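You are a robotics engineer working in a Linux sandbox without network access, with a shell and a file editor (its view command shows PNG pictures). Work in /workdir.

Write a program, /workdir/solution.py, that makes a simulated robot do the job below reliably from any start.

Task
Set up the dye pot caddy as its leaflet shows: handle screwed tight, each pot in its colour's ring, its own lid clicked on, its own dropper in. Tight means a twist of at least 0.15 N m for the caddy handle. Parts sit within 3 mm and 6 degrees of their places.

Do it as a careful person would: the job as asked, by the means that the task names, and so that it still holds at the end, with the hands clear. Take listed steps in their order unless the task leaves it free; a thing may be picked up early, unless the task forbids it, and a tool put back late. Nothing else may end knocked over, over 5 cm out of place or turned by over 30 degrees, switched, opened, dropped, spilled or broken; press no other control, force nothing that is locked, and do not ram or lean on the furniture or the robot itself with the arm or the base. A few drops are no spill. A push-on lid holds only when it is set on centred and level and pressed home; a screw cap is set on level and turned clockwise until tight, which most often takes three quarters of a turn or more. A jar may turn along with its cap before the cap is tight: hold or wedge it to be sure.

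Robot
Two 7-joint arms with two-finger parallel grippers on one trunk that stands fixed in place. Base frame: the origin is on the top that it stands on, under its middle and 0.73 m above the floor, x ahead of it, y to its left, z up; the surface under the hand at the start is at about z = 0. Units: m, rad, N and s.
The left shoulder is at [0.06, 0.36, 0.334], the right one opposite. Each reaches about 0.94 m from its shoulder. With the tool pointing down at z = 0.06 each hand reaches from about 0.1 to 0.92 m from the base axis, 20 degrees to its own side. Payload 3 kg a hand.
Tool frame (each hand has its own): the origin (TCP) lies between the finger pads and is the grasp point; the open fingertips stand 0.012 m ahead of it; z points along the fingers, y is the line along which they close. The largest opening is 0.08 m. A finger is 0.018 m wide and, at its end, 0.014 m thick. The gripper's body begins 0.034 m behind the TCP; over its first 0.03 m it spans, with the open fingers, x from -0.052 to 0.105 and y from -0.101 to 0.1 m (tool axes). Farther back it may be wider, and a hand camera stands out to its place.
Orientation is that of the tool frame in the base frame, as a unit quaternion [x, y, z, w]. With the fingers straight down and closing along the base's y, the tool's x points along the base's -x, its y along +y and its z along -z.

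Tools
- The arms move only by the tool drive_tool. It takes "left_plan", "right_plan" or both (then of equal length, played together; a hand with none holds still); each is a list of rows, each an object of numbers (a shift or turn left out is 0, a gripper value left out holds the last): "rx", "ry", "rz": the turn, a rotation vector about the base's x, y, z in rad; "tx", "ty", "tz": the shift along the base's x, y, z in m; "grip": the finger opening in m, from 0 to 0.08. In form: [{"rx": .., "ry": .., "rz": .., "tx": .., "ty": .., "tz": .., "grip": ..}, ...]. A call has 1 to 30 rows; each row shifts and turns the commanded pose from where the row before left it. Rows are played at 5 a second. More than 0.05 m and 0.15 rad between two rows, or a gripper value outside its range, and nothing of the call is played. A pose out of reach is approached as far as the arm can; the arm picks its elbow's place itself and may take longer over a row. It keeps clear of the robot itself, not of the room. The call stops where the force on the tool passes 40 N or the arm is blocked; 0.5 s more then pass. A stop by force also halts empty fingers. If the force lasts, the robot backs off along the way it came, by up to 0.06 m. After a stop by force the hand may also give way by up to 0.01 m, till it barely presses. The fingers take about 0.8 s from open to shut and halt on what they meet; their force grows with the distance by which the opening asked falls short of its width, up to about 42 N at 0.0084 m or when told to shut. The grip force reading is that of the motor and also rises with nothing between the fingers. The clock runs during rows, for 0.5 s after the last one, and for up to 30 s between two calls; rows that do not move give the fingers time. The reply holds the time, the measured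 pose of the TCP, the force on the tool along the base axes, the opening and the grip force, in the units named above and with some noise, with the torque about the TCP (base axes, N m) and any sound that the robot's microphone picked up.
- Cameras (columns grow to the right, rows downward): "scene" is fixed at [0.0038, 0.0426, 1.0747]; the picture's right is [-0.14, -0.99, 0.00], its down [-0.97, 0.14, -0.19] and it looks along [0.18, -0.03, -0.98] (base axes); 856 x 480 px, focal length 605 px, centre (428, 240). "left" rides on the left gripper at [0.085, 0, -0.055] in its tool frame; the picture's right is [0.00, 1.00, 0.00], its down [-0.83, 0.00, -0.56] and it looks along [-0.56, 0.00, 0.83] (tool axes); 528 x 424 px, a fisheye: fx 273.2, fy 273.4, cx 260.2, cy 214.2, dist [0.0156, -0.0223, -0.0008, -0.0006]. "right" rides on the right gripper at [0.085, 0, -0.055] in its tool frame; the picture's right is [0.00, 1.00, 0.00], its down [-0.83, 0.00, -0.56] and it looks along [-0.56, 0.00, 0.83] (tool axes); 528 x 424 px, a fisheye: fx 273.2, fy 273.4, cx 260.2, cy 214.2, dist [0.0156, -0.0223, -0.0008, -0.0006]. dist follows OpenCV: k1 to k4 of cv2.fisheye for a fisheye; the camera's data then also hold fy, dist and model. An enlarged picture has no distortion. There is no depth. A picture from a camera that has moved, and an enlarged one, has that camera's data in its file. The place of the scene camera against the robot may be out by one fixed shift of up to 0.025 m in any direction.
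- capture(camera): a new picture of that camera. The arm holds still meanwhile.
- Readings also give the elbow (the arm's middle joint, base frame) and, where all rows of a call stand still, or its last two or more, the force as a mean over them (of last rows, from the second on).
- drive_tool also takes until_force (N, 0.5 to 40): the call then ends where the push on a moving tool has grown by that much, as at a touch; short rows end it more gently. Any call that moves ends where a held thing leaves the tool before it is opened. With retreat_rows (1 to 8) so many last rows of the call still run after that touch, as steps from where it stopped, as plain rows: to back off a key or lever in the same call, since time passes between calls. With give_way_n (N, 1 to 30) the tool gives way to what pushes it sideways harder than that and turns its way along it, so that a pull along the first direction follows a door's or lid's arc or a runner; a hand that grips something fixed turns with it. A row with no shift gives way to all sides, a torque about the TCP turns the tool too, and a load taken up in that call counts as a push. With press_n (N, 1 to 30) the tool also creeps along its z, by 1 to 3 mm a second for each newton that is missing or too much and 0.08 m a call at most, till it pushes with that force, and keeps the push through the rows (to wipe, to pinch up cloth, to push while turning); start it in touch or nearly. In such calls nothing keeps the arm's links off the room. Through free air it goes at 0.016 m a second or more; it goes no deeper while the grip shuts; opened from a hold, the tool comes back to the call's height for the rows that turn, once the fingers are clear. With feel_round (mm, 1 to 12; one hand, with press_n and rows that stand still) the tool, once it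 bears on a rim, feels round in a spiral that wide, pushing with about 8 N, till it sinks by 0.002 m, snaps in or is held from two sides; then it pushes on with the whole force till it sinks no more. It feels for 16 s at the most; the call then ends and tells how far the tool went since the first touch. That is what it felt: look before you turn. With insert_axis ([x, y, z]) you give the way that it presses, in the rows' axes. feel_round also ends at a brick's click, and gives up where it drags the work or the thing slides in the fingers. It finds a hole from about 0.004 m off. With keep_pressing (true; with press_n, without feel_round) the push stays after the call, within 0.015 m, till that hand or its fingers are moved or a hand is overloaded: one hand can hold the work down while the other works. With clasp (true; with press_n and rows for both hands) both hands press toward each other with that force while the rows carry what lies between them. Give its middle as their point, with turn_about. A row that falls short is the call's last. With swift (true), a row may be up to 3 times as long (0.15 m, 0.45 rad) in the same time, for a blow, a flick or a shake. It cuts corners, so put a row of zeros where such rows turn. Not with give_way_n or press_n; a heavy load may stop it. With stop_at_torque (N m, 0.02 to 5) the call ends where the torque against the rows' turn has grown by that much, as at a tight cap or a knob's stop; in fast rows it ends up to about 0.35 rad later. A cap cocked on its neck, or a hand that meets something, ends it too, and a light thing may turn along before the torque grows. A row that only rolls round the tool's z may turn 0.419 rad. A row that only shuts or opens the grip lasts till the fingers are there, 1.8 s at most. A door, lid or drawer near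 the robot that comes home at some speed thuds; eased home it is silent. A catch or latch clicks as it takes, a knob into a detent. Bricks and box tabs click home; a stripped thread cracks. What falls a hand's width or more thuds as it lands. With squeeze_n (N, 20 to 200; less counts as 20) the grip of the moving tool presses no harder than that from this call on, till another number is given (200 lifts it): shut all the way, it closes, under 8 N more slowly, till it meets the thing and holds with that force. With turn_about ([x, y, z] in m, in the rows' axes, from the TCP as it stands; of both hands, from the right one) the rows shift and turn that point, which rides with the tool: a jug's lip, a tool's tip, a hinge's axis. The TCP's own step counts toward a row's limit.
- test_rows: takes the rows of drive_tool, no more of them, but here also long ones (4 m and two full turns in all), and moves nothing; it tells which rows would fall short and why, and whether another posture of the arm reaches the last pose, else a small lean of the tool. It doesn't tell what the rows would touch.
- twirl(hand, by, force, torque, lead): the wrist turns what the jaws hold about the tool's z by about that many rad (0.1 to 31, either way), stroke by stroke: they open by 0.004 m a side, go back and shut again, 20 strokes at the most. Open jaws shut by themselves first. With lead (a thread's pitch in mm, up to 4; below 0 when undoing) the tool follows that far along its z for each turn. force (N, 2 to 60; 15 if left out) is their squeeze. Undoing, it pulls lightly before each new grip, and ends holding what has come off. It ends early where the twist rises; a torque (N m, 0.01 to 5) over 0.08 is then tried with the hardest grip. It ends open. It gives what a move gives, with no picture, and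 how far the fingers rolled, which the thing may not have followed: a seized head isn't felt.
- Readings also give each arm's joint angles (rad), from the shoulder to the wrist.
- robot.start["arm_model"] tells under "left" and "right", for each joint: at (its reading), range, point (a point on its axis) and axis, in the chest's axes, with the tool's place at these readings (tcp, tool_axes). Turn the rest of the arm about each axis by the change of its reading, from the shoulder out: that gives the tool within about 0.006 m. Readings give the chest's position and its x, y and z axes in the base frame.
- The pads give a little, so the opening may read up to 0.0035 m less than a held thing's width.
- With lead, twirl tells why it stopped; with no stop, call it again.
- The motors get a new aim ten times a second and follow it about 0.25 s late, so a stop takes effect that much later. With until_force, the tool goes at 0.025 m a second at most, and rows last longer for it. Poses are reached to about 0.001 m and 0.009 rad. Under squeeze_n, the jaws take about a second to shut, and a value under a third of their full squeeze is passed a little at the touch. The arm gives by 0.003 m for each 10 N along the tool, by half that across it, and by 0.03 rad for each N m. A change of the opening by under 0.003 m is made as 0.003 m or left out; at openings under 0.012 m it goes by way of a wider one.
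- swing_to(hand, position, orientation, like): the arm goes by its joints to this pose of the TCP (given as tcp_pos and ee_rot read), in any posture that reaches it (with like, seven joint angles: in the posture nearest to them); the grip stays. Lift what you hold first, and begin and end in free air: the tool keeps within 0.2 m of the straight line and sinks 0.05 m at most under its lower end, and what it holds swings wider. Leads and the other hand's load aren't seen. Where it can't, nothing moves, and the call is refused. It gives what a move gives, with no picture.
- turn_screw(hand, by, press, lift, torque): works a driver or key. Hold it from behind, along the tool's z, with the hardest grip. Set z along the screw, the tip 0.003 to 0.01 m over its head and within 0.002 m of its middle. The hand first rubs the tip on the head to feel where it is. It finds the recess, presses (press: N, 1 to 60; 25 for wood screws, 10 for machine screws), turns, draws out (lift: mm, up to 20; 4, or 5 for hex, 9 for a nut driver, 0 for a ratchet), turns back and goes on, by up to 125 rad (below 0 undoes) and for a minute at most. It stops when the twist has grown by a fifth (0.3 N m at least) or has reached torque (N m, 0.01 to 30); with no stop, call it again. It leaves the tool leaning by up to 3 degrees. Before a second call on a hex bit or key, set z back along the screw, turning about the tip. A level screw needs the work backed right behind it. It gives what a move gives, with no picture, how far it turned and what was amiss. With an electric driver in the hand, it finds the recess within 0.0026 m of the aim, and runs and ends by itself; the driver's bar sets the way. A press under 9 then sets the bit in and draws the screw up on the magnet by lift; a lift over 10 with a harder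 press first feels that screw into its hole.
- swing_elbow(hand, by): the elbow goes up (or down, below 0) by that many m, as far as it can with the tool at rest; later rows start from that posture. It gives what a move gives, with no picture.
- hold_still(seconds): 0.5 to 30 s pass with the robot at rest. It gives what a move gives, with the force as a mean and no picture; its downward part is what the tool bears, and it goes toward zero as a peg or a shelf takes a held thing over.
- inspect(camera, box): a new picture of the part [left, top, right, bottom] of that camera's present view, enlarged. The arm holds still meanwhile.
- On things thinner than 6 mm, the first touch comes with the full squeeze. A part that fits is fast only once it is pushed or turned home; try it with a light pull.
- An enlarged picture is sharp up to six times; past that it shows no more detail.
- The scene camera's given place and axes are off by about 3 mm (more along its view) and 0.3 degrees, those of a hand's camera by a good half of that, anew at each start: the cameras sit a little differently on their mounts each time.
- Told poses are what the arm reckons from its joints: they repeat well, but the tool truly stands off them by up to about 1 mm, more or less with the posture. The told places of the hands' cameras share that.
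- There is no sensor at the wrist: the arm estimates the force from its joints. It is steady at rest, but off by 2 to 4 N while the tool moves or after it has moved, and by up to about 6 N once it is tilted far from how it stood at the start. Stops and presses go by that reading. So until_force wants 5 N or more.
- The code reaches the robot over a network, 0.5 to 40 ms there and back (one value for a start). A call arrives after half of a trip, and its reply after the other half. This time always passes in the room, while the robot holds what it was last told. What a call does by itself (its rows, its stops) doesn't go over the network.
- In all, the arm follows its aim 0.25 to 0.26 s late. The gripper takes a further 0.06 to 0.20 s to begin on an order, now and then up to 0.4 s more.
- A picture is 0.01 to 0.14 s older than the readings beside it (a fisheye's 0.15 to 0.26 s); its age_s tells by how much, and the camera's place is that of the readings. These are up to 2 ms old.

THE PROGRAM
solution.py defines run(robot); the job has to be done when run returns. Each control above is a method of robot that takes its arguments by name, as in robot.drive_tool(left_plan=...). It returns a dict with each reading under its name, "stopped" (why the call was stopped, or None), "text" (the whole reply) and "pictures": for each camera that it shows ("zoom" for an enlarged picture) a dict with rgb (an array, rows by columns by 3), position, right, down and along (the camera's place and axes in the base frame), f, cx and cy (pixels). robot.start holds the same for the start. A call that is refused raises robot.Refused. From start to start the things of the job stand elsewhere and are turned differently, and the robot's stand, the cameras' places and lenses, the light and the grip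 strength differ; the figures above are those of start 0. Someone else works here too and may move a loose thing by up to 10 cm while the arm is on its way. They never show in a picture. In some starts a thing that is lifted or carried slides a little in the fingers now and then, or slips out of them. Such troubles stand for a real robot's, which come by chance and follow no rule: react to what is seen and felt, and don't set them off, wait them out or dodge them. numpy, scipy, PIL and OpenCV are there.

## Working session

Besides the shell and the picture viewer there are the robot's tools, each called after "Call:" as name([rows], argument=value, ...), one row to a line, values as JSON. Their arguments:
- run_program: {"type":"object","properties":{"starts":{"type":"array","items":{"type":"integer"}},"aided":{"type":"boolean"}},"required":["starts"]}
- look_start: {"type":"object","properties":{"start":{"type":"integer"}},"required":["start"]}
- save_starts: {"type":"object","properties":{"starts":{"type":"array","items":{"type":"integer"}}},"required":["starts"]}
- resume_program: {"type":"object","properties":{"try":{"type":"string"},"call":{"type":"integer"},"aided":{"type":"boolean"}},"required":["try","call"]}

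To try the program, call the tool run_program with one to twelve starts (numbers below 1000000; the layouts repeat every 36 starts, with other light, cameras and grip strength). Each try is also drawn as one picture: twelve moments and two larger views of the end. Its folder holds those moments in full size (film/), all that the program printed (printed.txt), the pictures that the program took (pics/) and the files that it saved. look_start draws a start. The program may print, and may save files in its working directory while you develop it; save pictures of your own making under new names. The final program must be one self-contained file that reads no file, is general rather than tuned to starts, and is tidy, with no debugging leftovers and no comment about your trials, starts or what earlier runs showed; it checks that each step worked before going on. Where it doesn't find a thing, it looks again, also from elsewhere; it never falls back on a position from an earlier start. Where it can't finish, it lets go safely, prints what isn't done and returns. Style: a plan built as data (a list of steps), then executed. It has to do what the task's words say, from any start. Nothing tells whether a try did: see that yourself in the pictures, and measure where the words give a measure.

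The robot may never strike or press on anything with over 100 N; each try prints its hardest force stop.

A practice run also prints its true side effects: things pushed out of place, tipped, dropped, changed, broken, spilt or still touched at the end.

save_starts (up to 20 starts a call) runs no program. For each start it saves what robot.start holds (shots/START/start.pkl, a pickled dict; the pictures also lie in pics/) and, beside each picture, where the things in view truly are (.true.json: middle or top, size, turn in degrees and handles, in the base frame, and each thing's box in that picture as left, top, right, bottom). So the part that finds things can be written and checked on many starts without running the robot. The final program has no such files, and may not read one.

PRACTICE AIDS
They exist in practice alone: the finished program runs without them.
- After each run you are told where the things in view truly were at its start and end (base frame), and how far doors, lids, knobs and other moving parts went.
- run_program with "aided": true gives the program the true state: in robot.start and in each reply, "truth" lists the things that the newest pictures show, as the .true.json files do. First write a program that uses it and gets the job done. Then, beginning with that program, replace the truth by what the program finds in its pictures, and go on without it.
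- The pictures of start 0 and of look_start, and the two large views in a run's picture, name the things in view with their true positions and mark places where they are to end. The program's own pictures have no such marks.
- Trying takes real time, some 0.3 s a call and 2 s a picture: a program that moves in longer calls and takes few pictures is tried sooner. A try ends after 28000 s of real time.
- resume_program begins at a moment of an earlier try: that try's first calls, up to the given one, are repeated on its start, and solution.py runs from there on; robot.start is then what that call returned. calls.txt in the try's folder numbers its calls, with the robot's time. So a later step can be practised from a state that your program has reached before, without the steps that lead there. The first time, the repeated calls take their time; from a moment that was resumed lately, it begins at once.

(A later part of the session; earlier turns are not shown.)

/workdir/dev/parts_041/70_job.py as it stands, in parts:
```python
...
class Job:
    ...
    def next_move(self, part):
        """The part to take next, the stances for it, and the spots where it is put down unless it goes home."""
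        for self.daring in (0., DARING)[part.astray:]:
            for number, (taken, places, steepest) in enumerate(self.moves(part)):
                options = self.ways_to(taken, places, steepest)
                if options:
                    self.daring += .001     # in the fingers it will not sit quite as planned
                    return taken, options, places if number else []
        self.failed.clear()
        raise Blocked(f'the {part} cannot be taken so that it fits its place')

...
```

Call:
run_program(starts=[372,373,374,375,376,377,378,379,380,381,382,383])

```text
start 372: the program ran to its end; ended at 807 s after 575 calls; force stops 0; side effects: none; picture: runs/042_start372/film.png
truly, at the start (base frame, m): pot caddy middle [0.387, -0.014, 0.019], turned -82.0 degrees; dye pot middle [0.442, -0.221, 0.029], turned 29.0 degrees; dropper middle [0.428, 0.205, 0.058], turned -111.0 degrees; dye pot middle [0.112, 0.187, 0.029], turned 55.0 degrees; dropper middle [0.461, 0.294, 0.058], turned -111.0 degrees; dye pot middle [0.302, -0.178, 0.029], turned 154.0 degrees; dropper middle [0.41, 0.16, 0.058], turned -111.0 degrees; dye pot middle [0.249, 0.168, 0.029], turned 161.0 degrees; dropper middle [0.445, 0.252, 0.058], turned -111.0 degrees; caddy handle middle [0.162, -0.228, 0.02], turned -42.0 degrees; pot lid middle [0.172, 0.065, 0.011], turned 29.0 degrees; pot lid middle [0.334, -0.272, 0.011], turned 53.0 degrees; pot lid middle [0.245, 0.393, 0.011], turned 80.0 degrees; pot lid middle [0.325, -0.373, 0.011], turned -148.0 degrees; dye pot caddy leaflet middle [0.625, -0.05, 0.133], turned -90.0 degrees; dropper block middle [0.435, 0.228, 0.02], turned -111.0 degrees
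truly, at the end (base frame, m): pot caddy middle [0.387, -0.012, 0.019], turned -81.0 degrees; dye pot middle [0.434, 0.051, 0.037], turned 121.0 degrees; dropper middle [0.433, 0.051, 0.072], turned -110.0 degrees; dye pot middle [0.45, -0.058, 0.037], turned 29.0 degrees; dropper middle [0.449, -0.058, 0.072], turned 160.0 degrees; dye pot middle [0.324, 0.035, 0.037], turned -152.0 degrees; dropper middle [0.324, 0.035, 0.072], turned 2.0 degrees; dye pot middle [0.341, -0.076, 0.037], turned 155.0 degrees; dropper middle [0.341, -0.076, 0.072], turned 175.0 degrees; caddy handle middle [0.387, -0.012, 0.091], turned 91.0 degrees; pot lid middle [0.434, 0.051, 0.068], turned 54.0 degrees; pot lid middle [0.45, -0.058, 0.068], turned 49.0 degrees; pot lid middle [0.324, 0.035, 0.068], turned -62.0 degrees; pot lid middle [0.341, -0.076, 0.068], turned -42.0 degrees
stand the handle on its stud: something has been moved
set the red pot in its ring: the arm cannot bring the red pot to its place
The caddy is set up.

start 373: the program ran to its end; ended at 766 s after 534 calls; force stops 0; side effects: none; picture: runs/042_start373/film.png
truly, at the start (base frame, m): pot caddy middle [0.38, 0.058, 0.019], turned -95.0 degrees; dye pot middle [0.354, -0.275, 0.029], turned 162.0 degrees; dropper middle [0.388, 0.29, 0.058], turned -114.0 degrees; dye pot middle [0.289, 0.355, 0.029], turned -80.0 degrees; dropper middle [0.426, 0.377, 0.058], turned -114.0 degrees; dye pot middle [0.305, -0.146, 0.029], turned -71.0 degrees; dropper middle [0.369, 0.246, 0.058], turned -114.0 degrees; dye pot middle [0.583, 0.354, 0.029], turned 143.0 degrees; dropper middle [0.408, 0.335, 0.058], turned -114.0 degrees; caddy handle middle [0.578, -0.243, 0.02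], turned -155.0 degrees; pot lid middle [0.184, 0.158, 0.011], turned -83.0 degrees; pot lid middle [0.156, -0.213, 0.011], turned -114.0 degrees; pot lid middle [0.276, 0.259, 0.011], turned -57.0 degrees; pot lid middle [0.206, 0.004, 0.011], turned 100.0 degrees; dye pot caddy leaflet middle [0.617, 0.078, 0.133], turned -90.0 degrees; dropper block middle [0.397, 0.312, 0.02], turned -114.0 degrees
truly, at the end (base frame, m): pot caddy middle [0.38, 0.058, 0.019], turned -94.0 degrees; dye pot middle [0.44, 0.109, 0.037], turned 134.0 degrees; dropper middle [0.441, 0.11, 0.072], turned -118.0 degrees; dye pot middle [0.432, -0.001, 0.037], turned -54.0 degrees; dropper middle [0.432, -0.001, 0.072], turned 99.0 degrees; dye pot middle [0.329, 0.117, 0.037], turned -23.0 degrees; dropper middle [0.329, 0.117, 0.072], turned -50.0 degrees; dye pot middle [0.322, 0.007, 0.037], turned -168.0 degrees; dropper middle [0.323, 0.007, 0.072], turned -148.0 degrees; caddy handle middle [0.38, 0.058, 0.091], turned 99.0 degrees; pot lid middle [0.44, 0.109, 0.068], turned -28.0 degrees; pot lid middle [0.432, -0.001, 0.068], turned -162.0 degrees; pot lid middle [0.329, 0.117, 0.068], turned -114.0 degrees; pot lid middle [0.322, 0.007, 0.068], turned 39.0 degrees
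stand the handle on its stud: the handle slipped out of the fingers
The caddy is set up.

start 374: the program ran to its end; ended at 674 s after 480 calls; force stops 0; side effects: none; picture: runs/042_start374/film.png
truly, at the start (base frame, m): pot caddy middle [0.331, -0.034, 0.019], turned -100.0 degrees; dye pot middle [0.465, -0.213, 0.029], turned -44.0 degrees; dropper middle [0.417, 0.212, 0.058], turned -123.0 degrees; dye pot middle [0.343, 0.427, 0.029], turned -6.0 degrees; dropper middle [0.467, 0.292, 0.058], turned -123.0 degrees; dye pot middle [0.164, 0.017, 0.029], turned -92.0 degrees; dropper middle [0.39, 0.171, 0.058], turned -123.0 degrees; dye pot middle [0.22, 0.139, 0.029], turned -157.0 degrees; dropper middle [0.443, 0.254, 0.058], turned -123.0 degrees; caddy handle middle [0.34, -0.186, 0.02], turned 0.0 degrees; pot lid middle [0.091, 0.152, 0.011], turned 19.0 degrees; pot lid middle [0.112, -0.171, 0.011], turned 96.0 degrees; pot lid middle [0.229, 0.348, 0.011], turned 38.0 degrees; pot lid middle [0.227, -0.207, 0.011], turned -94.0 degrees; dye pot caddy leaflet middle [0.626, 0.001, 0.133], turned -90.0 degrees; dropper block middle [0.429, 0.233, 0.02], turned -123.0 degrees
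truly, at the end (base frame, m): pot caddy middle [0.33, -0.034, 0.019], turned -99.0 degrees; dye pot middle [0.392, 0.012, 0.037], turned -97.0 degrees; dropper middle [0.392, 0.012, 0.072], turned 93.0 degrees; dye pot middle [0.377, -0.097, 0.037], turned -112.0 degrees; dropper middle [0.376, -0.097, 0.072], turned -101.0 degrees; dye pot middle [0.285, 0.029, 0.037], turned 35.0 degrees; dropper middle [0.284, 0.029, 0.072], turned -63.0 degrees; dye pot middle [0.269, -0.08, 0.037], turned 158.0 degrees; dropper middle [0.269, -0.08, 0.072], turned -102.0 degrees; caddy handle middle [0.33, -0.034, 0.091], turned -35.0 degrees; pot lid middle [0.392, 0.012, 0.068], turned 85.0 degrees; pot lid middle [0.377, -0.097, 0.068], turned 58.0 degrees; pot lid middle [0.285, 0.029, 0.068], turned -121.0 degrees; pot lid middle [0.269, -0.08, 0.068], turned 47.0 degrees
The caddy is set up.

start 375: the program ran to its end; ended at 683 s after 476 calls; force stops 0; side effects: none; picture: runs/042_start375/film.png
truly, at the start (base frame, m): pot caddy middle [0.283, 0.094, 0.019], turned -98.0 degrees; dye pot middle [0.347, -0.099, 0.029], turned 3.0 degrees; dropper middle [0.394, 0.301, 0.058], turned -93.0 degrees; dye pot middle [0.542, 0.408, 0.029], turned -45.0 degrees; dropper middle [0.398, 0.395, 0.058], turned -93.0 degrees; dye pot middle [0.08, 0.099, 0.029], turned 50.0 degrees; dropper middle [0.392, 0.252, 0.058], turned -93.0 degrees; dye pot middle [0.297, 0.386, 0.029], turned -6.0 degrees; dropper middle [0.396, 0.35, 0.058], turned -93.0 degrees; caddy handle middle [0.326, -0.241, 0.02], turned 86.0 degrees; pot lid middle [0.294, 0.263, 0.011], turned -26.0 degrees; pot lid middle [0.151, -0.082, 0.011], turned -120.0 degrees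; pot lid middle [0.325, 0.521, 0.011], turned -121.0 degrees; pot lid middle [0.264, -0.089, 0.011], turned -28.0 degrees; dye pot caddy leaflet middle [0.541, 0.073, 0.133], turned -89.0 degrees; dropper block middle [0.394, 0.325, 0.02], turned -93.0 degrees
truly, at the end (base frame, m): pot caddy middle [0.283, 0.093, 0.019], turned -96.0 degrees; dye pot middle [0.344, 0.141, 0.037], turned 34.0 degrees; dropper middle [0.344, 0.141, 0.072], turned -130.0 degrees; dye pot middle [0.332, 0.031, 0.037], turned 150.0 degrees; dropper middle [0.332, 0.031, 0.072], turned -92.0 degrees; dye pot middle [0.235, 0.154, 0.037], turned 88.0 degrees; dropper middle [0.235, 0.154, 0.072], turned -145.0 degrees; dye pot middle [0.222, 0.044, 0.037], turned -162.0 degrees; dropper middle [0.223, 0.044, 0.072], turned -114.0 degrees; caddy handle middle [0.283, 0.093, 0.091], turned 128.0 degrees; pot lid middle [0.344, 0.141, 0.068], turned 118.0 degrees; pot lid middle [0.332, 0.031, 0.068], turned -142.0 degrees; pot lid middle [0.235, 0.154, 0.068], turned -61.0 degrees; pot lid middle [0.222, 0.044, 0.068], turned 94.0 degrees
The caddy is set up.

start 376: the program ran to its end; ended at 633 s after 475 calls; force stops 0; side effects: none; picture: runs/042_start376/film.png
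truly, at the start (base frame, m): pot caddy middle [0.369, -0.099, 0.019], turned -178.0 degrees; dye pot middle [0.357, -0.366, 0.029], turned 138.0 degrees; dropper middle [0.379, 0.107, 0.058], turned -72.0 degrees; dye pot middle [0.206, 0.267, 0.029], turned 83.0 degrees; dropper middle [0.348, 0.196, 0.058], turned -72.0 degrees; dye pot middle [0.34, -0.286, 0.029], turned 95.0 degrees; dropper middle [0.394, 0.061, 0.058], turned -72.0 degrees; dye pot middle [0.504, 0.158, 0.029], turned 171.0 degrees; dropper middle [0.363, 0.154, 0.058], turned -72.0 degrees; caddy handle middle [0.479, -0.416, 0.02], turned 158.0 degrees; pot lid middle [0.232, 0.08, 0.011], turned 50.0 degrees; pot lid middle [0.452, -0.341, 0.011], turned -173.0 degrees; pot lid middle [0.161, -0.066, 0.011], turned -119.0 degrees; pot lid middle [0.189, -0.19, 0.011], turned -144.0 degrees; dye pot caddy leaflet middle [0.62, -0.128, 0.133], turned -88.0 degrees; dropper block middle [0.37, 0.129, 0.02], turned -72.0 degrees
truly, at the end (base frame, m): pot caddy middle [0.369, -0.099, 0.019], turned -174.0 degrees; dye pot middle [0.43, -0.147, 0.037], turned 160.0 degrees; dropper middle [0.43, -0.148, 0.072], turned -178.0 degrees; dye pot middle [0.321, -0.159, 0.037], turned 44.0 degrees; dropper middle [0.321, -0.158, 0.072], turned 175.0 degrees; dye pot middle [0.418, -0.038, 0.037], turned 146.0 degrees; dropper middle [0.419, -0.038, 0.072], turned -58.0 degrees; dye pot middle [0.308, -0.051, 0.037], turned 102.0 degrees; dropper middle [0.308, -0.051, 0.072], turned 31.0 degrees; caddy handle middle [0.369, -0.099, 0.091], turned 169.0 degrees; pot lid middle [0.43, -0.147, 0.068], turned 3.0 degrees; pot lid middle [0.321, -0.159, 0.068], turned 133.0 degrees; pot lid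 middle [0.418, -0.038, 0.068], turned -44.0 degrees; pot lid middle [0.308, -0.051, 0.068], turned -92.0 degrees
The caddy is set up.

start 377: the program ran to its end; ended at 649 s after 472 calls; force stops 0; side effects: none; picture: runs/042_start377/film.png
truly, at the start (base frame, m): pot caddy middle [0.225, -0.012, 0.019], turned -104.0 degrees; dye pot middle [0.297, -0.198, 0.029], turned -18.0 degrees; dropper middle [0.33, 0.315, 0.058], turned -83.0 degrees; dye pot middle [0.268, 0.19, 0.029], turned 0.0 degrees; dropper middle [0.316, 0.408, 0.058], turned -83.0 degrees; dye pot middle [0.541, -0.319, 0.029], turned -66.0 degrees; dropper middle [0.336, 0.267, 0.058], turned -83.0 degrees; dropper middle [0.323, 0.364, 0.058], turned -83.0 degrees; caddy handle middle [0.525, -0.2, 0.02], turned 161.0 degrees; pot lid middle [0.423, 0.011, 0.011], turned 41.0 degrees; pot lid middle [0.407, -0.152, 0.011], turned 90.0 degrees; pot lid middle [0.232, 0.335, 0.011], turned 138.0 degrees; pot lid middle [0.18, -0.225, 0.011], turned -53.0 degrees; dye pot caddy leaflet middle [0.603, 0.076, 0.133], turned -90.0 degrees; dropper block middle [0.325, 0.339, 0.02], turned -83.0 degrees; white two-by-three brick middle [0.353, 0.701, 0.012], turned 88.0 degrees
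truly, at the end (base frame, m): pot caddy middle [0.225, -0.01, 0.019], turned -102.0 degrees; dye pot middle [0.291, 0.032, 0.037], turned -91.0 degrees; dropper middle [0.292, 0.032, 0.072], turned -118.0 degrees; dye pot middle [0.268, -0.076, 0.037], turned 70.0 degrees; dye pot middle [0.183, 0.054, 0.037], turned -41.0 degrees; dropper middle [0.184, 0.054, 0.072], turned -58.0 degrees; dye pot middle [0.161, -0.053, 0.037], turned 155.0 degrees; dropper middle [0.161, -0.053, 0.072], turned -148.0 degrees; caddy handle middle [0.225, -0.01, 0.091], turned -50.0 degrees; pot lid middle [0.291, 0.032, 0.068], turned 81.0 degrees; pot lid middle [0.268, -0.076, 0.068], turned 86.0 degrees; pot lid middle [0.183, 0.054, 0.068], turned 179.0 degrees; pot lid middle [0.161, -0.053, 0.068], turned 117.0 degrees
The caddy is set up.

start 378: the program ran to its end; ended at 698 s after 501 calls; force stops 0; side effects: none; picture: runs/042_start378/film.png
truly, at the start (base frame, m): pot caddy middle [0.333, -0.014, 0.019], turned 7.0 degrees; dye pot middle [0.262, -0.34, 0.029], turned 115.0 degrees; dropper middle [0.419, 0.214, 0.058], turned -103.0 degrees; dye pot middle [0.286, 0.162, 0.029], turned -84.0 degrees; dropper middle [0.438, 0.307, 0.058], turned -103.0 degrees; dye pot middle [0.395, -0.255, 0.029], turned -80.0 degrees; dropper middle [0.409, 0.167, 0.058], turned -103.0 degrees; dye pot middle [0.288, 0.301, 0.029], turned 142.0 degrees; dropper middle [0.429, 0.263, 0.058], turned -103.0 degrees; caddy handle middle [0.429, -0.173, 0.02], turned 180.0 degrees; pot lid middle [0.538, 0.292, 0.011], turned 100.0 degrees; pot lid middle [0.11, -0.07, 0.011], turned -19.0 degrees; pot lid middle [0.113, 0.162, 0.011], turned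 41.0 degrees; pot lid middle [0.293, -0.202, 0.011], turned -92.0 degrees; dye pot caddy leaflet middle [0.611, -0.036, 0.133], turned -89.0 degrees; dropper block middle [0.423, 0.238, 0.02], turned -103.0 degrees
truly, at the end (base frame, m): pot caddy middle [0.332, -0.014, 0.019], turned 7.0 degrees; dye pot middle [0.27, 0.033, 0.037], turned 175.0 degrees; dropper middle [0.269, 0.032, 0.072], turned 175.0 degrees; dye pot middle [0.379, 0.047, 0.037], turned -17.0 degrees; dropper middle [0.378, 0.046, 0.072], turned -156.0 degrees; dye pot middle [0.284, -0.076, 0.037], turned 33.0 degrees; dropper middle [0.285, -0.076, 0.072], turned -65.0 degrees; dye pot middle [0.393, -0.062, 0.037], turned 175.0 degrees; dropper middle [0.393, -0.061, 0.072], turned -147.0 degrees; caddy handle middle [0.332, -0.014, 0.091], turned 158.0 degrees; pot lid middle [0.27, 0.033, 0.068], turned 159.0 degrees; pot lid middle [0.379, 0.047, 0.068], turned 18.0 degrees; pot lid middle [0.284, -0.076, 0.068], turned -34.0 degrees; pot lid middle [0.393, -0.062, 0.068], turned -66.0 degrees
set the blue pot in its ring: something has been moved
The caddy is set up.

start 379: the program ran to its end; ended at 828 s after 566 calls; force stops 0; side effects: none; picture: runs/042_start379/film.png
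truly, at the start (base frame, m): pot caddy middle [0.243, -0.09, 0.019], turned -85.0 degrees; dye pot middle [0.44, -0.395, 0.029], turned -18.0 degrees; dropper middle [0.402, 0.01, 0.058], turned -93.0 degrees; dye pot middle [0.294, 0.119, 0.029], turned -155.0 degrees; dropper middle [0.406, 0.104, 0.058], turned -93.0 degrees; dye pot middle [0.43, -0.303, 0.029], turned 8.0 degrees; dropper middle [0.4, -0.039, 0.058], turned -93.0 degrees; dropper middle [0.404, 0.059, 0.058], turned -93.0 degrees; caddy handle middle [0.434, -0.207, 0.02], turned 174.0 degrees; pot lid middle [0.233, -0.267, 0.011], turned 41.0 degrees; pot lid middle [0.279, -0.448, 0.011], turned 116.0 degrees; pot lid middle [0.178, -0.419, 0.011], turned -34.0 degrees; dye pot caddy leaflet middle [0.624, -0.11, 0.133], turned -90.0 degrees; dropper block middle [0.402, 0.034, 0.02], turned -93.0 degrees; plunger middle [0.42, -0.625, 0.063], turned 90.0 degrees
truly, at the end (base frame, m): pot caddy middle [0.243, -0.089, 0.019], turned -85.0 degrees; dye pot middle [0.293, -0.03, 0.037], turned -64.0 degrees; dropper middle [0.293, -0.031, 0.072], turned -73.0 degrees; dye pot middle [0.303, -0.138, 0.037], turned -172.0 degrees; dropper middle [0.303, -0.139, 0.072], turned 92.0 degrees; dropper middle [0.184, -0.04, 0.072], turned -29.0 degrees; dye pot middle [0.192, -0.15, 0.037], turned -123.0 degrees; dropper middle [0.193, -0.15, 0.072], turned -140.0 degrees; caddy handle middle [0.243, -0.089, 0.091], turned -18.0 degrees; pot lid middle [0.293, -0.03, 0.068], turned 10.0 degrees; pot lid middle [0.303, -0.138, 0.068], turned 39.0 degrees; pot lid middle [0.184, -0.04, 0.068], turned 6.0 degrees; pot lid middle [0.192, -0.15, 0.068], turned 119.0 degrees
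put the green dropper in: the green dropper slipped out of the fingers
The caddy is set up.

start 380: the program ran to its end; ended at 590 s after 445 calls; force stops 0; side effects: none; picture: runs/042_start380/film.png
truly, at the start (base frame, m): pot caddy middle [0.368, -0.016, 0.019], turned -81.0 degrees; dye pot middle [0.463, -0.178, 0.029], turned -156.0 degrees; dropper middle [0.437, 0.229, 0.058], turned -90.0 degrees; dye pot middle [0.531, 0.403, 0.029], turned 112.0 degrees; dropper middle [0.435, 0.324, 0.058], turned -90.0 degrees; dye pot middle [0.231, -0.378, 0.029], turned -67.0 degrees; dropper middle [0.437, 0.181, 0.058], turned -90.0 degrees; dye pot middle [0.24, 0.365, 0.029], turned -75.0 degrees; dropper middle [0.436, 0.279, 0.058], turned -90.0 degrees; caddy handle middle [0.488, -0.313, 0.02], turned 121.0 degrees; pot lid middle [0.186, 0.075, 0.011], turned 155.0 degrees; pot lid middle [0.373, -0.263, 0.011], turned -12.0 degrees; pot lid middle [0.338, 0.216, 0.011], turned -67.0 degrees; pot lid middle [0.172, -0.245, 0.011], turned -104.0 degrees; dye pot caddy leaflet middle [0.624, -0.01, 0.133], turned -90.0 degrees; dropper block middle [0.435, 0.253, 0.02], turned -90.0 degrees
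truly, at the end (base frame, m): pot caddy middle [0.368, -0.016, 0.019], turned -81.0 degrees; dye pot middle [0.413, 0.046, 0.037], turned -10.0 degrees; dropper middle [0.414, 0.046, 0.072], turned -111.0 degrees; dropper middle [0.431, -0.062, 0.072], turned 159.0 degrees; dropper middle [0.305, 0.028, 0.072], turned -155.0 degrees; dye pot middle [0.323, -0.08, 0.037], turned -118.0 degrees; dropper middle [0.322, -0.08, 0.072], turned -73.0 degrees; caddy handle middle [0.368, -0.016, 0.091], turned -164.0 degrees; pot lid middle [0.413, 0.046, 0.068], turned 160.0 degrees; pot lid middle [0.431, -0.062, 0.068], turned -17.0 degrees; pot lid middle [0.304, 0.028, 0.068], turned -104.0 degrees; pot lid middle [0.323, -0.08, 0.068], turned 17.0 degrees
The caddy is set up.

start 381: the program ran to its end; ended at 687 s after 481 calls; force stops 0; side effects: none; picture: runs/042_start381/film.png
truly, at the start (base frame, m): pot caddy middle [0.337, 0.143, 0.019], turned -76.0 degrees; dye pot middle [0.241, -0.185, 0.029], turned 164.0 degrees; dropper middle [0.429, 0.397, 0.058], turned -83.0 degrees; dye pot middle [0.148, 0.206, 0.029], turned 170.0 degrees; dropper middle [0.416, 0.491, 0.058], turned -83.0 degrees; dye pot middle [0.311, -0.065, 0.029], turned -180.0 degrees; dropper middle [0.435, 0.349, 0.058], turned -83.0 degrees; dye pot middle [0.209, 0.406, 0.029], turned 67.0 degrees; dropper middle [0.422, 0.446, 0.058], turned -83.0 degrees; caddy handle middle [0.139, -0.192, 0.02], turned 91.0 degrees; pot lid middle [0.318, 0.455, 0.011], turned 111.0 degrees; pot lid middle [0.41, -0.124, 0.011], turned 6.0 degrees; pot lid middle [0.298, 0.56, 0.011], turned -118.0 degrees; pot lid middle [0.127, -0.059, 0.011], turned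 16.0 degrees; dye pot caddy leaflet middle [0.574, 0.14, 0.133], turned -90.0 degrees; dropper block middle [0.425, 0.421, 0.02], turned -83.0 degrees
truly, at the end (base frame, m): pot caddy middle [0.336, 0.142, 0.019], turned -75.0 degrees; dye pot middle [0.376, 0.21, 0.037], turned 144.0 degrees; dropper middle [0.376, 0.211, 0.072], turned -8.0 degrees; dye pot middle [0.404, 0.103, 0.037], turned 154.0 degrees; dropper middle [0.404, 0.103, 0.072], turned 120.0 degrees; dye pot middle [0.269, 0.182, 0.037], turned -135.0 degrees; dropper middle [0.269, 0.182, 0.072], turned -113.0 degrees; dye pot middle [0.298, 0.074, 0.037], turned 2.0 degrees; dropper middle [0.298, 0.074, 0.072], turned -173.0 degrees; caddy handle middle [0.336, 0.142, 0.091], turned -99.0 degrees; pot lid middle [0.376, 0.21, 0.068], turned 120.0 degrees; pot lid middle [0.404, 0.103, 0.068], turned 13.0 degrees; pot lid middle [0.269, 0.182, 0.068], turned -20.0 degrees; pot lid middle [0.298, 0.074, 0.068], turned -58.0 degrees
The caddy is set up.

start 382: the program ran to its end; ended at 672 s after 495 calls; force stops 0; side effects: none; picture: runs/042_start382/film.png
truly, at the start (base frame, m): pot caddy middle [0.362, -0.055, 0.019], turned -88.0 degrees; dye pot middle [0.451, -0.359, 0.029], turned -18.0 degrees; dropper middle [0.42, 0.142, 0.058], turned -60.0 degrees; dye pot middle [0.294, 0.271, 0.029], turned -88.0 degrees; dropper middle [0.371, 0.222, 0.058], turned -60.0 degrees; dye pot middle [0.199, -0.075, 0.029], turned 18.0 degrees; dropper middle [0.444, 0.1, 0.058], turned -60.0 degrees; dye pot middle [0.185, 0.222, 0.029], turned -149.0 degrees; dropper middle [0.394, 0.184, 0.058], turned -60.0 degrees; caddy handle middle [0.356,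 -0.243, 0.02], turned -103.0 degrees; pot lid middle [0.122, 0.095, 0.011], turned 146.0 degrees; pot lid middle [0.29, -0.388, 0.011], turned 98.0 degrees; pot lid middle [0.218, 0.119, 0.011], turned -4.0 degrees; pot lid middle [0.107, -0.078, 0.011], turned 11.0 degrees; dye pot caddy leaflet middle [0.602, -0.101, 0.133], turned -92.0 degrees; dropper block middle [0.406, 0.162, 0.02], turned -60.0 degrees
truly, at the end (base frame, m): pot caddy middle [0.362, -0.056, 0.019], turned -87.0 degrees; dye pot middle [0.414, 0.001, 0.037], turned 53.0 degrees; dropper middle [0.414, 0.0, 0.072], turned -109.0 degrees; dye pot middle [0.42, -0.109, 0.037], turned 178.0 degrees; dropper middle [0.42, -0.109, 0.072], turned -87.0 degrees; dye pot middle [0.304, -0.004, 0.037], turned 51.0 degrees; dropper middle [0.305, -0.004, 0.072], turned 3.0 degrees; dye pot middle [0.309, -0.115, 0.037], turned -175.0 degrees; dropper middle [0.31, -0.115, 0.072], turned -177.0 degrees; caddy handle middle [0.362, -0.056, 0.091], turned 93.0 degrees; pot lid middle [0.414, 0.001, 0.068], turned 141.0 degrees; pot lid middle [0.42, -0.109, 0.068], turned 11.0 degrees; pot lid middle [0.304, -0.004, 0.068], turned 126.0 degrees; pot lid middle [0.309, -0.115, 0.068], turned -140.0 degrees
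put the blue dropper in: the blue dropper slipped out of the fingers
The caddy is set up.

start 383: the program ran to its end; ended at 700 s after 499 calls; force stops 0; side effects: none; picture: runs/042_start383/film.png
truly, at the start (base frame, m): pot caddy middle [0.347, -0.038, 0.019], turned -112.0 degrees; dye pot middle [0.61, -0.293, 0.029], turned 48.0 degrees; dropper middle [0.465, 0.252, 0.058], turned -91.0 degrees; dye pot middle [0.353, 0.168, 0.029], turned -104.0 degrees; dropper middle [0.466, 0.346, 0.058], turned -91.0 degrees; dye pot middle [0.158, -0.112, 0.029], turned -164.0 degrees; dropper middle [0.464, 0.203, 0.058], turned -91.0 degrees; dye pot middle [0.241, 0.183, 0.029], turned 145.0 degrees; dropper middle [0.466, 0.301, 0.058], turned -91.0 degrees; caddy handle middle [0.279, -0.253, 0.02], turned -96.0 degrees; pot lid middle [0.374, 0.265, 0.011], turned 125.0 degrees; pot lid middle [0.36, -0.355, 0.011], turned 168.0 degrees; pot lid middle [0.286, 0.361, 0.011], turned 16.0 degrees; pot lid middle [0.451, -0.286, 0.011], turned -163.0 degrees; dye pot caddy leaflet middle [0.613, 0.008, 0.133], turned -89.0 degrees; dropper block middle [0.464, 0.276, 0.02], turned -91.0 degrees
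truly, at the end (base frame, m): pot caddy middle [0.347, -0.038, 0.019], turned -110.0 degrees; dye pot middle [0.419, -0.005, 0.037], turned 155.0 degrees; dropper middle [0.418, -0.005, 0.072], turned -134.0 degrees; dye pot middle [0.38, -0.109, 0.037], turned -104.0 degrees; dropper middle [0.38, -0.11, 0.072], turned -119.0 degrees; dye pot middle [0.315, 0.033, 0.037], turned -103.0 degrees; dropper middle [0.315, 0.033, 0.072], turned 113.0 degrees; dye pot middle [0.276, -0.07, 0.037], turned -138.0 degrees; dropper middle [0.275, -0.07, 0.072], turned -112.0 degrees; caddy handle middle [0.347, -0.038, 0.091], turned 25.0 degrees; pot lid middle [0.419, -0.005, 0.068], turned 132.0 degrees; pot lid middle [0.38, -0.109, 0.068], turned 133.0 degrees; pot lid middle [0.315, 0.033, 0.068], turned 159.0 degrees; pot lid middle [0.276, -0.07, 0.068], turned 95.0 degrees
click the red lid on: the fingers did not close on the red lid
The caddy is set up.
```

```bash
cd /workdir; cp -r dev/parts dev/parts_042; python - <<'E'
import cv2,glob,numpy as np
fs=sorted(glob.glob('runs/042_start377/pics/*.png'),key=lambda f:int(f.split('/')[-1].split('_')[0]))
a=cv2.imread('runs/042_start377/film.png'); a=a[600:,:640]
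b=[cv2.resize(cv2.imread(f),(400,400)) for f in fs[-2:]]
cv2.imwrite('/tmp/m.png',np.hstack([a[:400]]+b))
E
awk '$1>=30 && $1<=260' runs/042_start372/log.txt | grep -E 'take|SHORT|put_down|fit_part|TROUBLE|REFUSED|survey' | sed -E 's/ +/ /g; s/SHORT row.*short by/SHORT/' | cut -c1-130 | head -50; wc -l /tmp/syn_a.txt; grep -E '\[|Error' /tmp/syn_a.txt | sed -E 's/^([0-9]+) [^[]*\[/\1 [/; s/\] [^[]*\|.*/]/; s/cannot be taken so that it fits its place/NT/g' | cut -c1-300
```

```text
 32 39.9 survey wH:[ 0.161 -0.226]L rP:[ 0.443 -0.22 ] yP:[0.112 0.188] gP:[ 0.303 -0.179] bP:[0.248 0.169] rL:[0.171 0.066] yL:[ 
 32 39.9 fit_part ========== handle
 32 39.9 take handle 19 options
 35 64.0 REFUSED swing_to was refused: it found no way there; nothing moved
 36 65.4 REFUSED swing_to was refused: it found no way there; nothing moved
 37 66.8 REFUSED swing_to was refused: it found no way there; nothing moved
 38 68.2 REFUSED swing_to was refused: it found no way there; nothing moved
 38 68.2 travel TROUBLE the arm does not take the posture asked for
 41 72.4 take_stance right yaw -221 tilt 25 roll 24 cost 4.93 q [ 0.73 -0.11 0.61 2.94 -0.2 0.85 -1.03] 
 51 84.1 take True 
 51 84.1 put_down [ 0.413 -0.3693 0.022 ] lean 92
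 51 84.1 take_stance NONE of 0 
 53 88.5 take_stance right yaw -135 tilt 25 roll -6 cost 0.71 q [-0.64 -0.25 0.52 2.74 0.96 0.65 1.47] 
 60 96.4 take handle 18 options
 63 104.8 take_stance right yaw 44 tilt 25 roll 18 cost 3.05 q [ 0.16 0.45 -0.12 2.08 -0.03 1.14 -0.79] 
 65 105.9 check_surroundings TROUBLE something has been moved
 92 135.7 survey wH:[ 0.482 -0.369]L rP:[ 0.418 -0.3 ] yP:[0.111 0.189] gP:[ 0.302 -0.178] bP:[0.248 0.17 ] rL:[0.171 0.066] yL:[ 
 92 135.7 fit_part ========== handle
 92 135.7 take handle 8 options
 98 159.1 take_stance right yaw -135 tilt -25 roll -18 cost 2.42 q [ 1.05 0.8 -1.07 2.12 0.58 1.25 1.85] 
 107 169.7 take True 
 107 169.7 put_down [ 0.18 -0.0891 0. ] lean 0
 110 175.1 take_stance right yaw 48 tilt 67 roll 0 cost 0.19 q [0.75 0.42 0.26 2.02 0.1 1.87 0.19] 
 118 184.4 take handle 220 options
 124 195.5 take_stance left yaw -112 tilt 0 roll 0 cost 0.42 q [ 1. -0.04 0.31 2.5 0.02 0.68 -0.67] 
 133 204.7 take True 
 135 207.3 take_stance left yaw -97 tilt -0 roll 0 cost 0.03 q [ 0.75 0.12 0.16 2.28 -0.03 0.75 -0.76] 
 146 220.1 fit_part done cpu 6.3
 146 220.1 fit_part ========== handle
 146 220.1 fit_part done 
 148 221.7 take_stance left yaw -105 tilt 0 roll 0 cost 0.03 q [ 0.67 -0. 0.18 2.37 0. 0.78 -0.98] 
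 198 316.2 fit_part ========== red pot
 198 316.2 take red pot 2210 options
 201 325.5 take_stance left yaw -75 tilt -10 roll 0 cost 1.10 q [ 0.96 0.75 0.12 1.56 -0.06 0.67 -0.22] 
 210 335.3 take True 
 215 342.6 travel TROUBLE the arm does not take the posture asked for
 219 347.7 travel TROUBLE the arm does not take the posture asked for
 223 353.2 travel TROUBLE the arm does not take the posture asked for
 227 361.4 travel TROUBLE the arm does not take the posture asked for
 227 361.4 take_stance NONE of 18 
 227 361.4 fit_part TROUBLE the arm cannot bring the red pot to its place
 227 361.4 put_down back
 230 365.5 take_stance left yaw -75 tilt -10 roll -0 cost 0.22 q [ 0.97 0.68 0.12 1.48 -0.04 0.82 -0.22] 
23 /tmp/syn_a.txt
111 [blue lid [ 0.24 -0.48]: []
```

View /tmp/m.png

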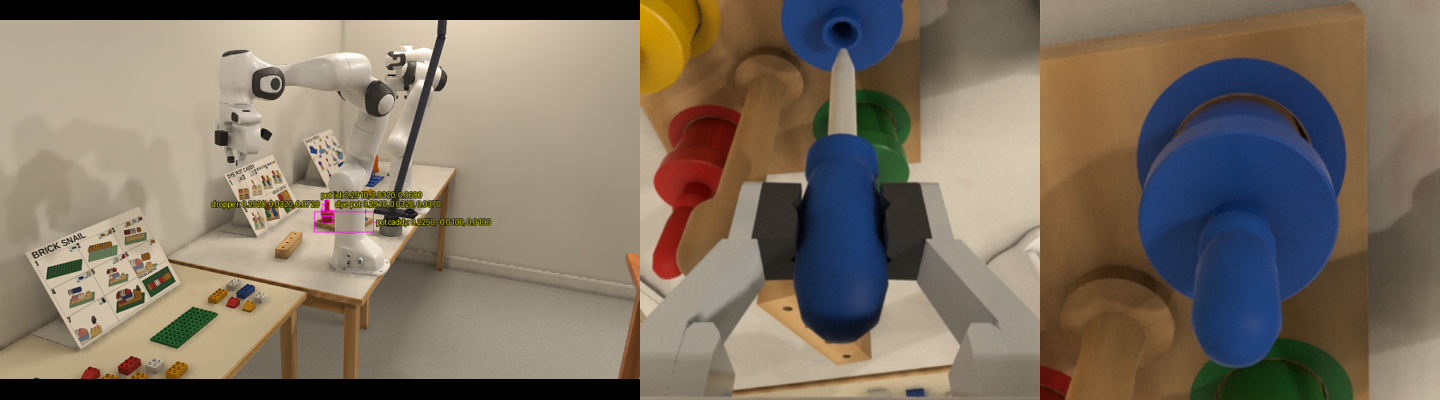

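```bash
cd /workdir; ls runs/042_start377/ runs/042_start377/pics | head -120; cat runs/042_start377/printed.txt | tail -40; wc -l dev/parts/*.py; cat dev/build.sh
```

```text
runs/042_start377/:
calls.txt
film
film.png
log.txt
pics
pics.pkl
printed.txt
solution.py
world032.pkl
world092.pkl
world155.pkl
world178.pkl
world207.pkl
world232.pkl
world259.pkl
world285.pkl
world308.pkl
world335.pkl
world366.pkl
world396.pkl
world421.pkl
world445.pkl

runs/042_start377/pics:
000_left.json
000_left.png
000_right.json
000_right.png
000_scene.json
000_scene.png
011_left.json
011_left.png
014_left.json
014_left.png
018_left.json
018_left.png
021_left.json
021_left.png
028_right.json
028_right.png
031_right.json
031_right.png
035_right.json
035_right.png
038_right.json
038_right.png
048_zoom.json
048_zoom.png
052_zoom.json
052_zoom.png
057_zoom.json
057_zoom.png
063_left.json
063_left.png
064_zoom.json
064_zoom.png
075_left.json
075_left.png
076_zoom.json
076_zoom.png
080_zoom.json
080_zoom.png
083_zoom.json
083_zoom.png
088_left.json
088_left.png
089_zoom.json
089_zoom.png
090_zoom.json
090_zoom.png
100_left.json
100_left.png
101_zoom.json
101_zoom.png
102_zoom.json
102_zoom.png
113_zoom.json
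113_zoom.png
184_zoom.json
184_zoom.png
190_left.json
190_left.png
191_zoom.json
191_zoom.png
194_zoom.json
194_zoom.png
197_zoom.json
197_zoom.png
202_left.json
202_left.png
203_zoom.json
203_zoom.png
204_zoom.json
204_zoom.png
209_zoom.json
209_zoom.png
218_right.json
218_right.png
219_zoom.json
219_zoom.png
224_zoom.json
224_zoom.png
227_zoom.json
227_zoom.png
232_right.json
232_right.png
233_zoom.json
233_zoom.png
234_zoom.json
234_zoom.png
241_zoom.json
241_zoom.png
245_right.json
245_right.png
246_zoom.json
246_zoom.png
249_zoom.json
249_zoom.png
254_zoom.json
The caddy is set up.
  118 dev/parts/10_head.py
  127 dev/parts/20_things.py
  342 dev/parts/30_vision.py
  244 dev/parts/40_world.py
  157 dev/parts/50_body.py
  326 dev/parts/60_motion.py
  590 dev/parts/70_job.py
   55 dev/parts/80_plan.py
 1959 total
#!/bin/bash
# usage: dev/build.sh [tail files]
cd /workdir; cat dev/parts/*.py "$@" > solution.py; python -m py_compile solution.py && wc -l solution.py
```

```bash
cd /workdir; cat dev/parts/10_head.py dev/parts/20_things.py
```

```text
"""Set up the dye pot caddy: handle, pots, lids, droppers.

The hand cameras find every part by fitting its outline to the colours in the pictures. The moves
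are planned against a model of the robot and of what stands on the table, and each step is checked
by touch, sound and sight before the next one begins. Units: m, rad, N; poses are 4 x 4 matrices.
"""
import heapq
import itertools
from contextlib import suppress
from dataclasses import dataclass, replace
from functools import lru_cache, partial

import cv2
import numpy as np
from scipy.ndimage import uniform_filter
from scipy.optimize import minimize
from scipy.spatial.transform import Rotation

HANDS = ('left', 'right')
COLOURS = ('red', 'yellow', 'green', 'blue')
UP = np.array([0., 0., 1.])
DEG = np.pi / 180

ATTEMPTS = 9                                    # for each step
TIGHT = .004                                    # least room between the hand and anything else
DARING = .0026                                  # so much of it is given up where there is no other way
APPROACH = .08                                  # length of the straight way to a part
LOOK_OUT = .195                                 # height of the tool when it looks at a place
TWIST = .3                                      # N m to which the handle is tightened
THREAD = 6 * np.pi                              # how far it turns till then
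NIP = .2                                        # the last turn, in which the pads slip on the knob
FAINT, SURE = .65, 1.15                         # weights of the evidence for a fallen part
CLOSE_REACHES = (.012, .006, .003, .0015, .001)
SLIDES = (0, .003, .006, .009, .012, .016, .02, -.004)          # how a held part may have moved in the fingers
SWINGS = np.array([-6, 6, -13, 13, -22, 22]) * DEG
YAWS = np.arange(0, 360, 7.5) * DEG
TILTS = np.array([0, -10, 10, -20, 20, -30, 30, -35, -40, 40, 45, 50]) * DEG
LYING_TILTS = np.array([45, 35, 25, 12, 0, -12, -25]) * DEG
ROLLS = np.array([0, -12, 12, -18, 18, -24, 24, -30, 30]) * DEG
SKEWS = np.array([-20, 20, -40, 40]) * DEG
# Poses of the right tool (point, yaw, tilt) from which the table is surveyed; the left one mirrors them.
VIEWS = (((.40, -.54, .32), 0, 25), ((.48, -.34, .33), 0, 28), ((.44, -.04, .35), 0, 8), ((.30, -.10, .33), 0, 35))
MORE_VIEWS = (((.30, -.08, .29), 90, 20), ((.36, -.24, .29), 180, 10), ((.36, -.40, .29), 90, 15),
              ((.24, -.62, .30), 90, 25))


class Trouble(Exception):
    """Something did not go as planned; the step may be tried again."""


class Blocked(Trouble):
    """The arm cannot get there this way."""


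MISHAPS = (Trouble, ValueError, LookupError, cv2.error)     # a picture that gives no result counts as trouble, too


# ---------------------------------------------------------------------------------------- geometry

def about_y(angle):
    c, s, o = np.cos(angle), np.sin(angle), np.zeros(np.shape(angle))
    return np.stack([c, o, s, o, o + 1, o, -s, o, c], -1).reshape(np.shape(angle) + (3, 3))


def about_z(angle):
    c, s, o = np.cos(angle), np.sin(angle), np.zeros(np.shape(angle))
    return np.stack([c, -s, o, s, c, o, o, o, o + 1], -1).reshape(np.shape(angle) + (3, 3))


def turn_by(vector):
    return Rotation.from_rotvec(vector).as_matrix()


def turn_onto(a, b):
    """The least turn that takes one direction to another."""
    across = np.cross(a, b)
    return turn_by(across * np.arctan2(length(across), a @ b) / (length(across) + 1e-12))


def turn_between(a, b):
    """The rotation vector that takes the orientation of pose a to that of pose b."""
    return Rotation.from_matrix(b[:3, :3] @ a[:3, :3].T).as_rotvec()


def pose_of(point, axes=np.eye(3)):
    pose = np.eye(4)
    pose[:3, :3], pose[:3, 3] = axes, point
    return pose


def shifted(pose, shift):
    return pose_of(pose[:3, 3] + shift, pose[:3, :3])


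def placed(pose, points):
    return np.asarray(points, float) @ pose[:3, :3].T + pose[:3, 3]


def length(vectors):
    return np.linalg.norm(vectors, axis=-1)


def heading(vector):
    return np.arctan2(vector[1], vector[0])


def lean_of(pose):
    return np.arccos(np.clip(pose[2, 2], -1, 1))


def lies(pose):
    return bool(lean_of(pose) > 45 * DEG)


def ramp(values, low, high):
    return np.clip((values - low) / (high - low), 0, 1)


# -------------------------------------------------------------------------------------- the things

@dataclass(frozen=True)
class Kind:
    """A kind of round part. Heights on a part count from its lower end."""
    profile: tuple      # (radius, height) along its coloured outline
    grip: float         # height at which it is taken
    ledge: float        # height under which the fingertips cannot go
    width: float        # finger gap when it is held
    opening: float      # finger gap on the way to it
    squeeze: float
    steepest: float     # greatest angle between the fingers and its axis when it is put home
    stands: float       # height of its lower end above the table while it waits
    on_side: tuple      # the same, and the rise of its axis, when it is laid down; a lid tips upright from there
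    entry: float        # height of its lower end where it meets its place in the caddy
    seat: float         # the same when it is home
    lying_grips: tuple = ()     # further heights at which it can be taken when it lies
    tube: tuple = ()            # profile of a colourless piece under the coloured one

    @property
    def radius(self):
        return max(radius for radius, _ in self.profile)

    @property
    def height(self):
        return self.profile[-1][1]

    def radius_at(self, height):
        return np.interp(height, *np.array(self.tube + self.profile).T[::-1])

    def width_at(self, height):
        return self.width + 2 * (self.radius_at(height) - self.radius_at(self.grip))


KINDS = {
    'handle': Kind(profile=((.021, 0), (.022, .001), (.022, .008), (.0122, .016), (.0105, .030), (.0105, .097),
                            (.013, .104), (.0178, .110), (.0178, .126), (.015, .131), (.009, .134)),
                   grip=.119, ledge=0., width=.0345, opening=.060, squeeze=200, steepest=12 * DEG,
                   stands=0., on_side=(.022, -2 * DEG), entry=.038, seat=.028, lying_grips=(.08, .05)),
    'pot': Kind(profile=((.0208, 0), (.0226, .004), (.0232, .018), (.0258, .048), (.0261, .052), (.026, .058)),
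                grip=.046, ledge=0., width=.0496, opening=.074, squeeze=25, steepest=48 * DEG,
                stands=0., on_side=(.023, 4 * DEG), entry=.024, seat=.008, lying_grips=(.03, .016)),
    'lid': Kind(profile=((.0288, 0), (.0289, .011), (.028, .012), (.009, .012), (.009, .022)),
                grip=.017, ledge=.012, width=.0168, opening=.040, squeeze=30, steepest=22 * DEG,
                stands=0., on_side=(.06, 30 * DEG), entry=.066, seat=.057),
    'dropper': Kind(profile=((.0105, .060), (.0105, .066), (.009, .068), (.0104, .076), (.0104, .0957),
                             (.0078, .1028), (.002, .106)),
                    grip=.085, ledge=0., width=.0205, opening=.040, squeeze=20, steepest=70 * DEG,
                    stands=.005, on_side=(.004, 5 * DEG), entry=.079, seat=.019, lying_grips=(.074, .045, .022),
                    tube=((.0014, 0), (.0045, .014), (.0045, .060))),
}
BOARD_HALF, BOARD_TOP, RING_RADIUS = .098, .024, .036
BLOCK_TOP, BLOCK_RIM = .04, .027
LID_HOLE = (.005, .022)     # heights of its two ends
RINGS = {'yellow': (.055, .055), 'blue': (.055, -.055), 'green': (-.055, -.055), 'red': (-.055, .055)}


def disc(radius, height=0.):
    return (radius, height - .0002), (radius, height)


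def stack(kinds):
    """The profile of a ring with these parts on it."""
    profile = disc(RING_RADIUS, BOARD_TOP)
    for kind in map(KINDS.get, kinds):
        upper = tuple((r, z + kind.seat) for r, z in kind.profile if z + kind.seat > BOARD_TOP)
        profile = tuple(point for point in profile if point[1] <= upper[0][1] + 1e-6) + upper
    return profile


# A model is a list of round pieces: (colour, profile, pose of the piece in the model). The leaflet, a
# tent of card, is known by the four lids in its view from above; its origin is the middle of its front edge.
LEAFLET_HALF, LEAFLET_TOP, LEAFLET_LEAN, LEAFLET_TO_WALL = .21, .265, 27 * DEG, .215
LEAFLET_MARGIN = .125       # so much bare card may lie beside a leaflet's first drawing
LEAFLET = [(colour, disc(.0177), pose_of([height * np.tan(LEAFLET_LEAN), across, height],
                                         about_y(LEAFLET_LEAN - np.pi / 2)))
           for colour, across, height in (('blue', -.1545, .036), ('green', -.096, .036),
                                          ('yellow', -.1545, .089), ('red', -.096, .089))]


@dataclass(eq=False)
class Part:
    kind: str
    colour: str
    pose: np.ndarray = None     # None while it is held or its place is not known
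    home: bool = False          # it is in its place in the caddy
    astray: bool = False        # it may rest in any way, on or against other things

    def __str__(self):
        return self.kind if self.kind == 'handle' else f'{self.colour} {self.kind}'

    @property
    def spec(self):
        return KINDS[self.kind]

    @property
    def model(self):
        return [(self.colour, self.spec.profile, np.eye(4))]

    @property
    def whole_model(self):
        return self.model + ([('pale', self.spec.tube, np.eye(4))] if self.spec.tube else [])

    @property
    def lying(self):
        return lies(self.pose)

    def middle(self, pose):
        """The middle of its coloured piece."""
        return placed(pose, UP * (self.spec.profile[0][1] + self.spec.height) / 2)

    def agree(self, pose, other):
        """Whether two poses put its coloured piece at the same place."""
        ends = np.outer([self.spec.profile[0][1] - .01, self.spec.height + .01], UP)
        return length(placed(pose - other, ends)).max() < .005

    def rests(self):
        """The ways in which it usually rests, at the origin, each with a weight for how likely it is."""
        yield pose_of(UP * self.spec.stands), 1.
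        if self.kind != 'lid':
            yield self.on_its_side(), 1. if self.kind == 'handle' else .6

    def on_its_side(self):
        height, rise = self.spec.on_side
        return pose_of([-self.spec.height / 2, 0, height], about_y(np.pi / 2 - rise))
```

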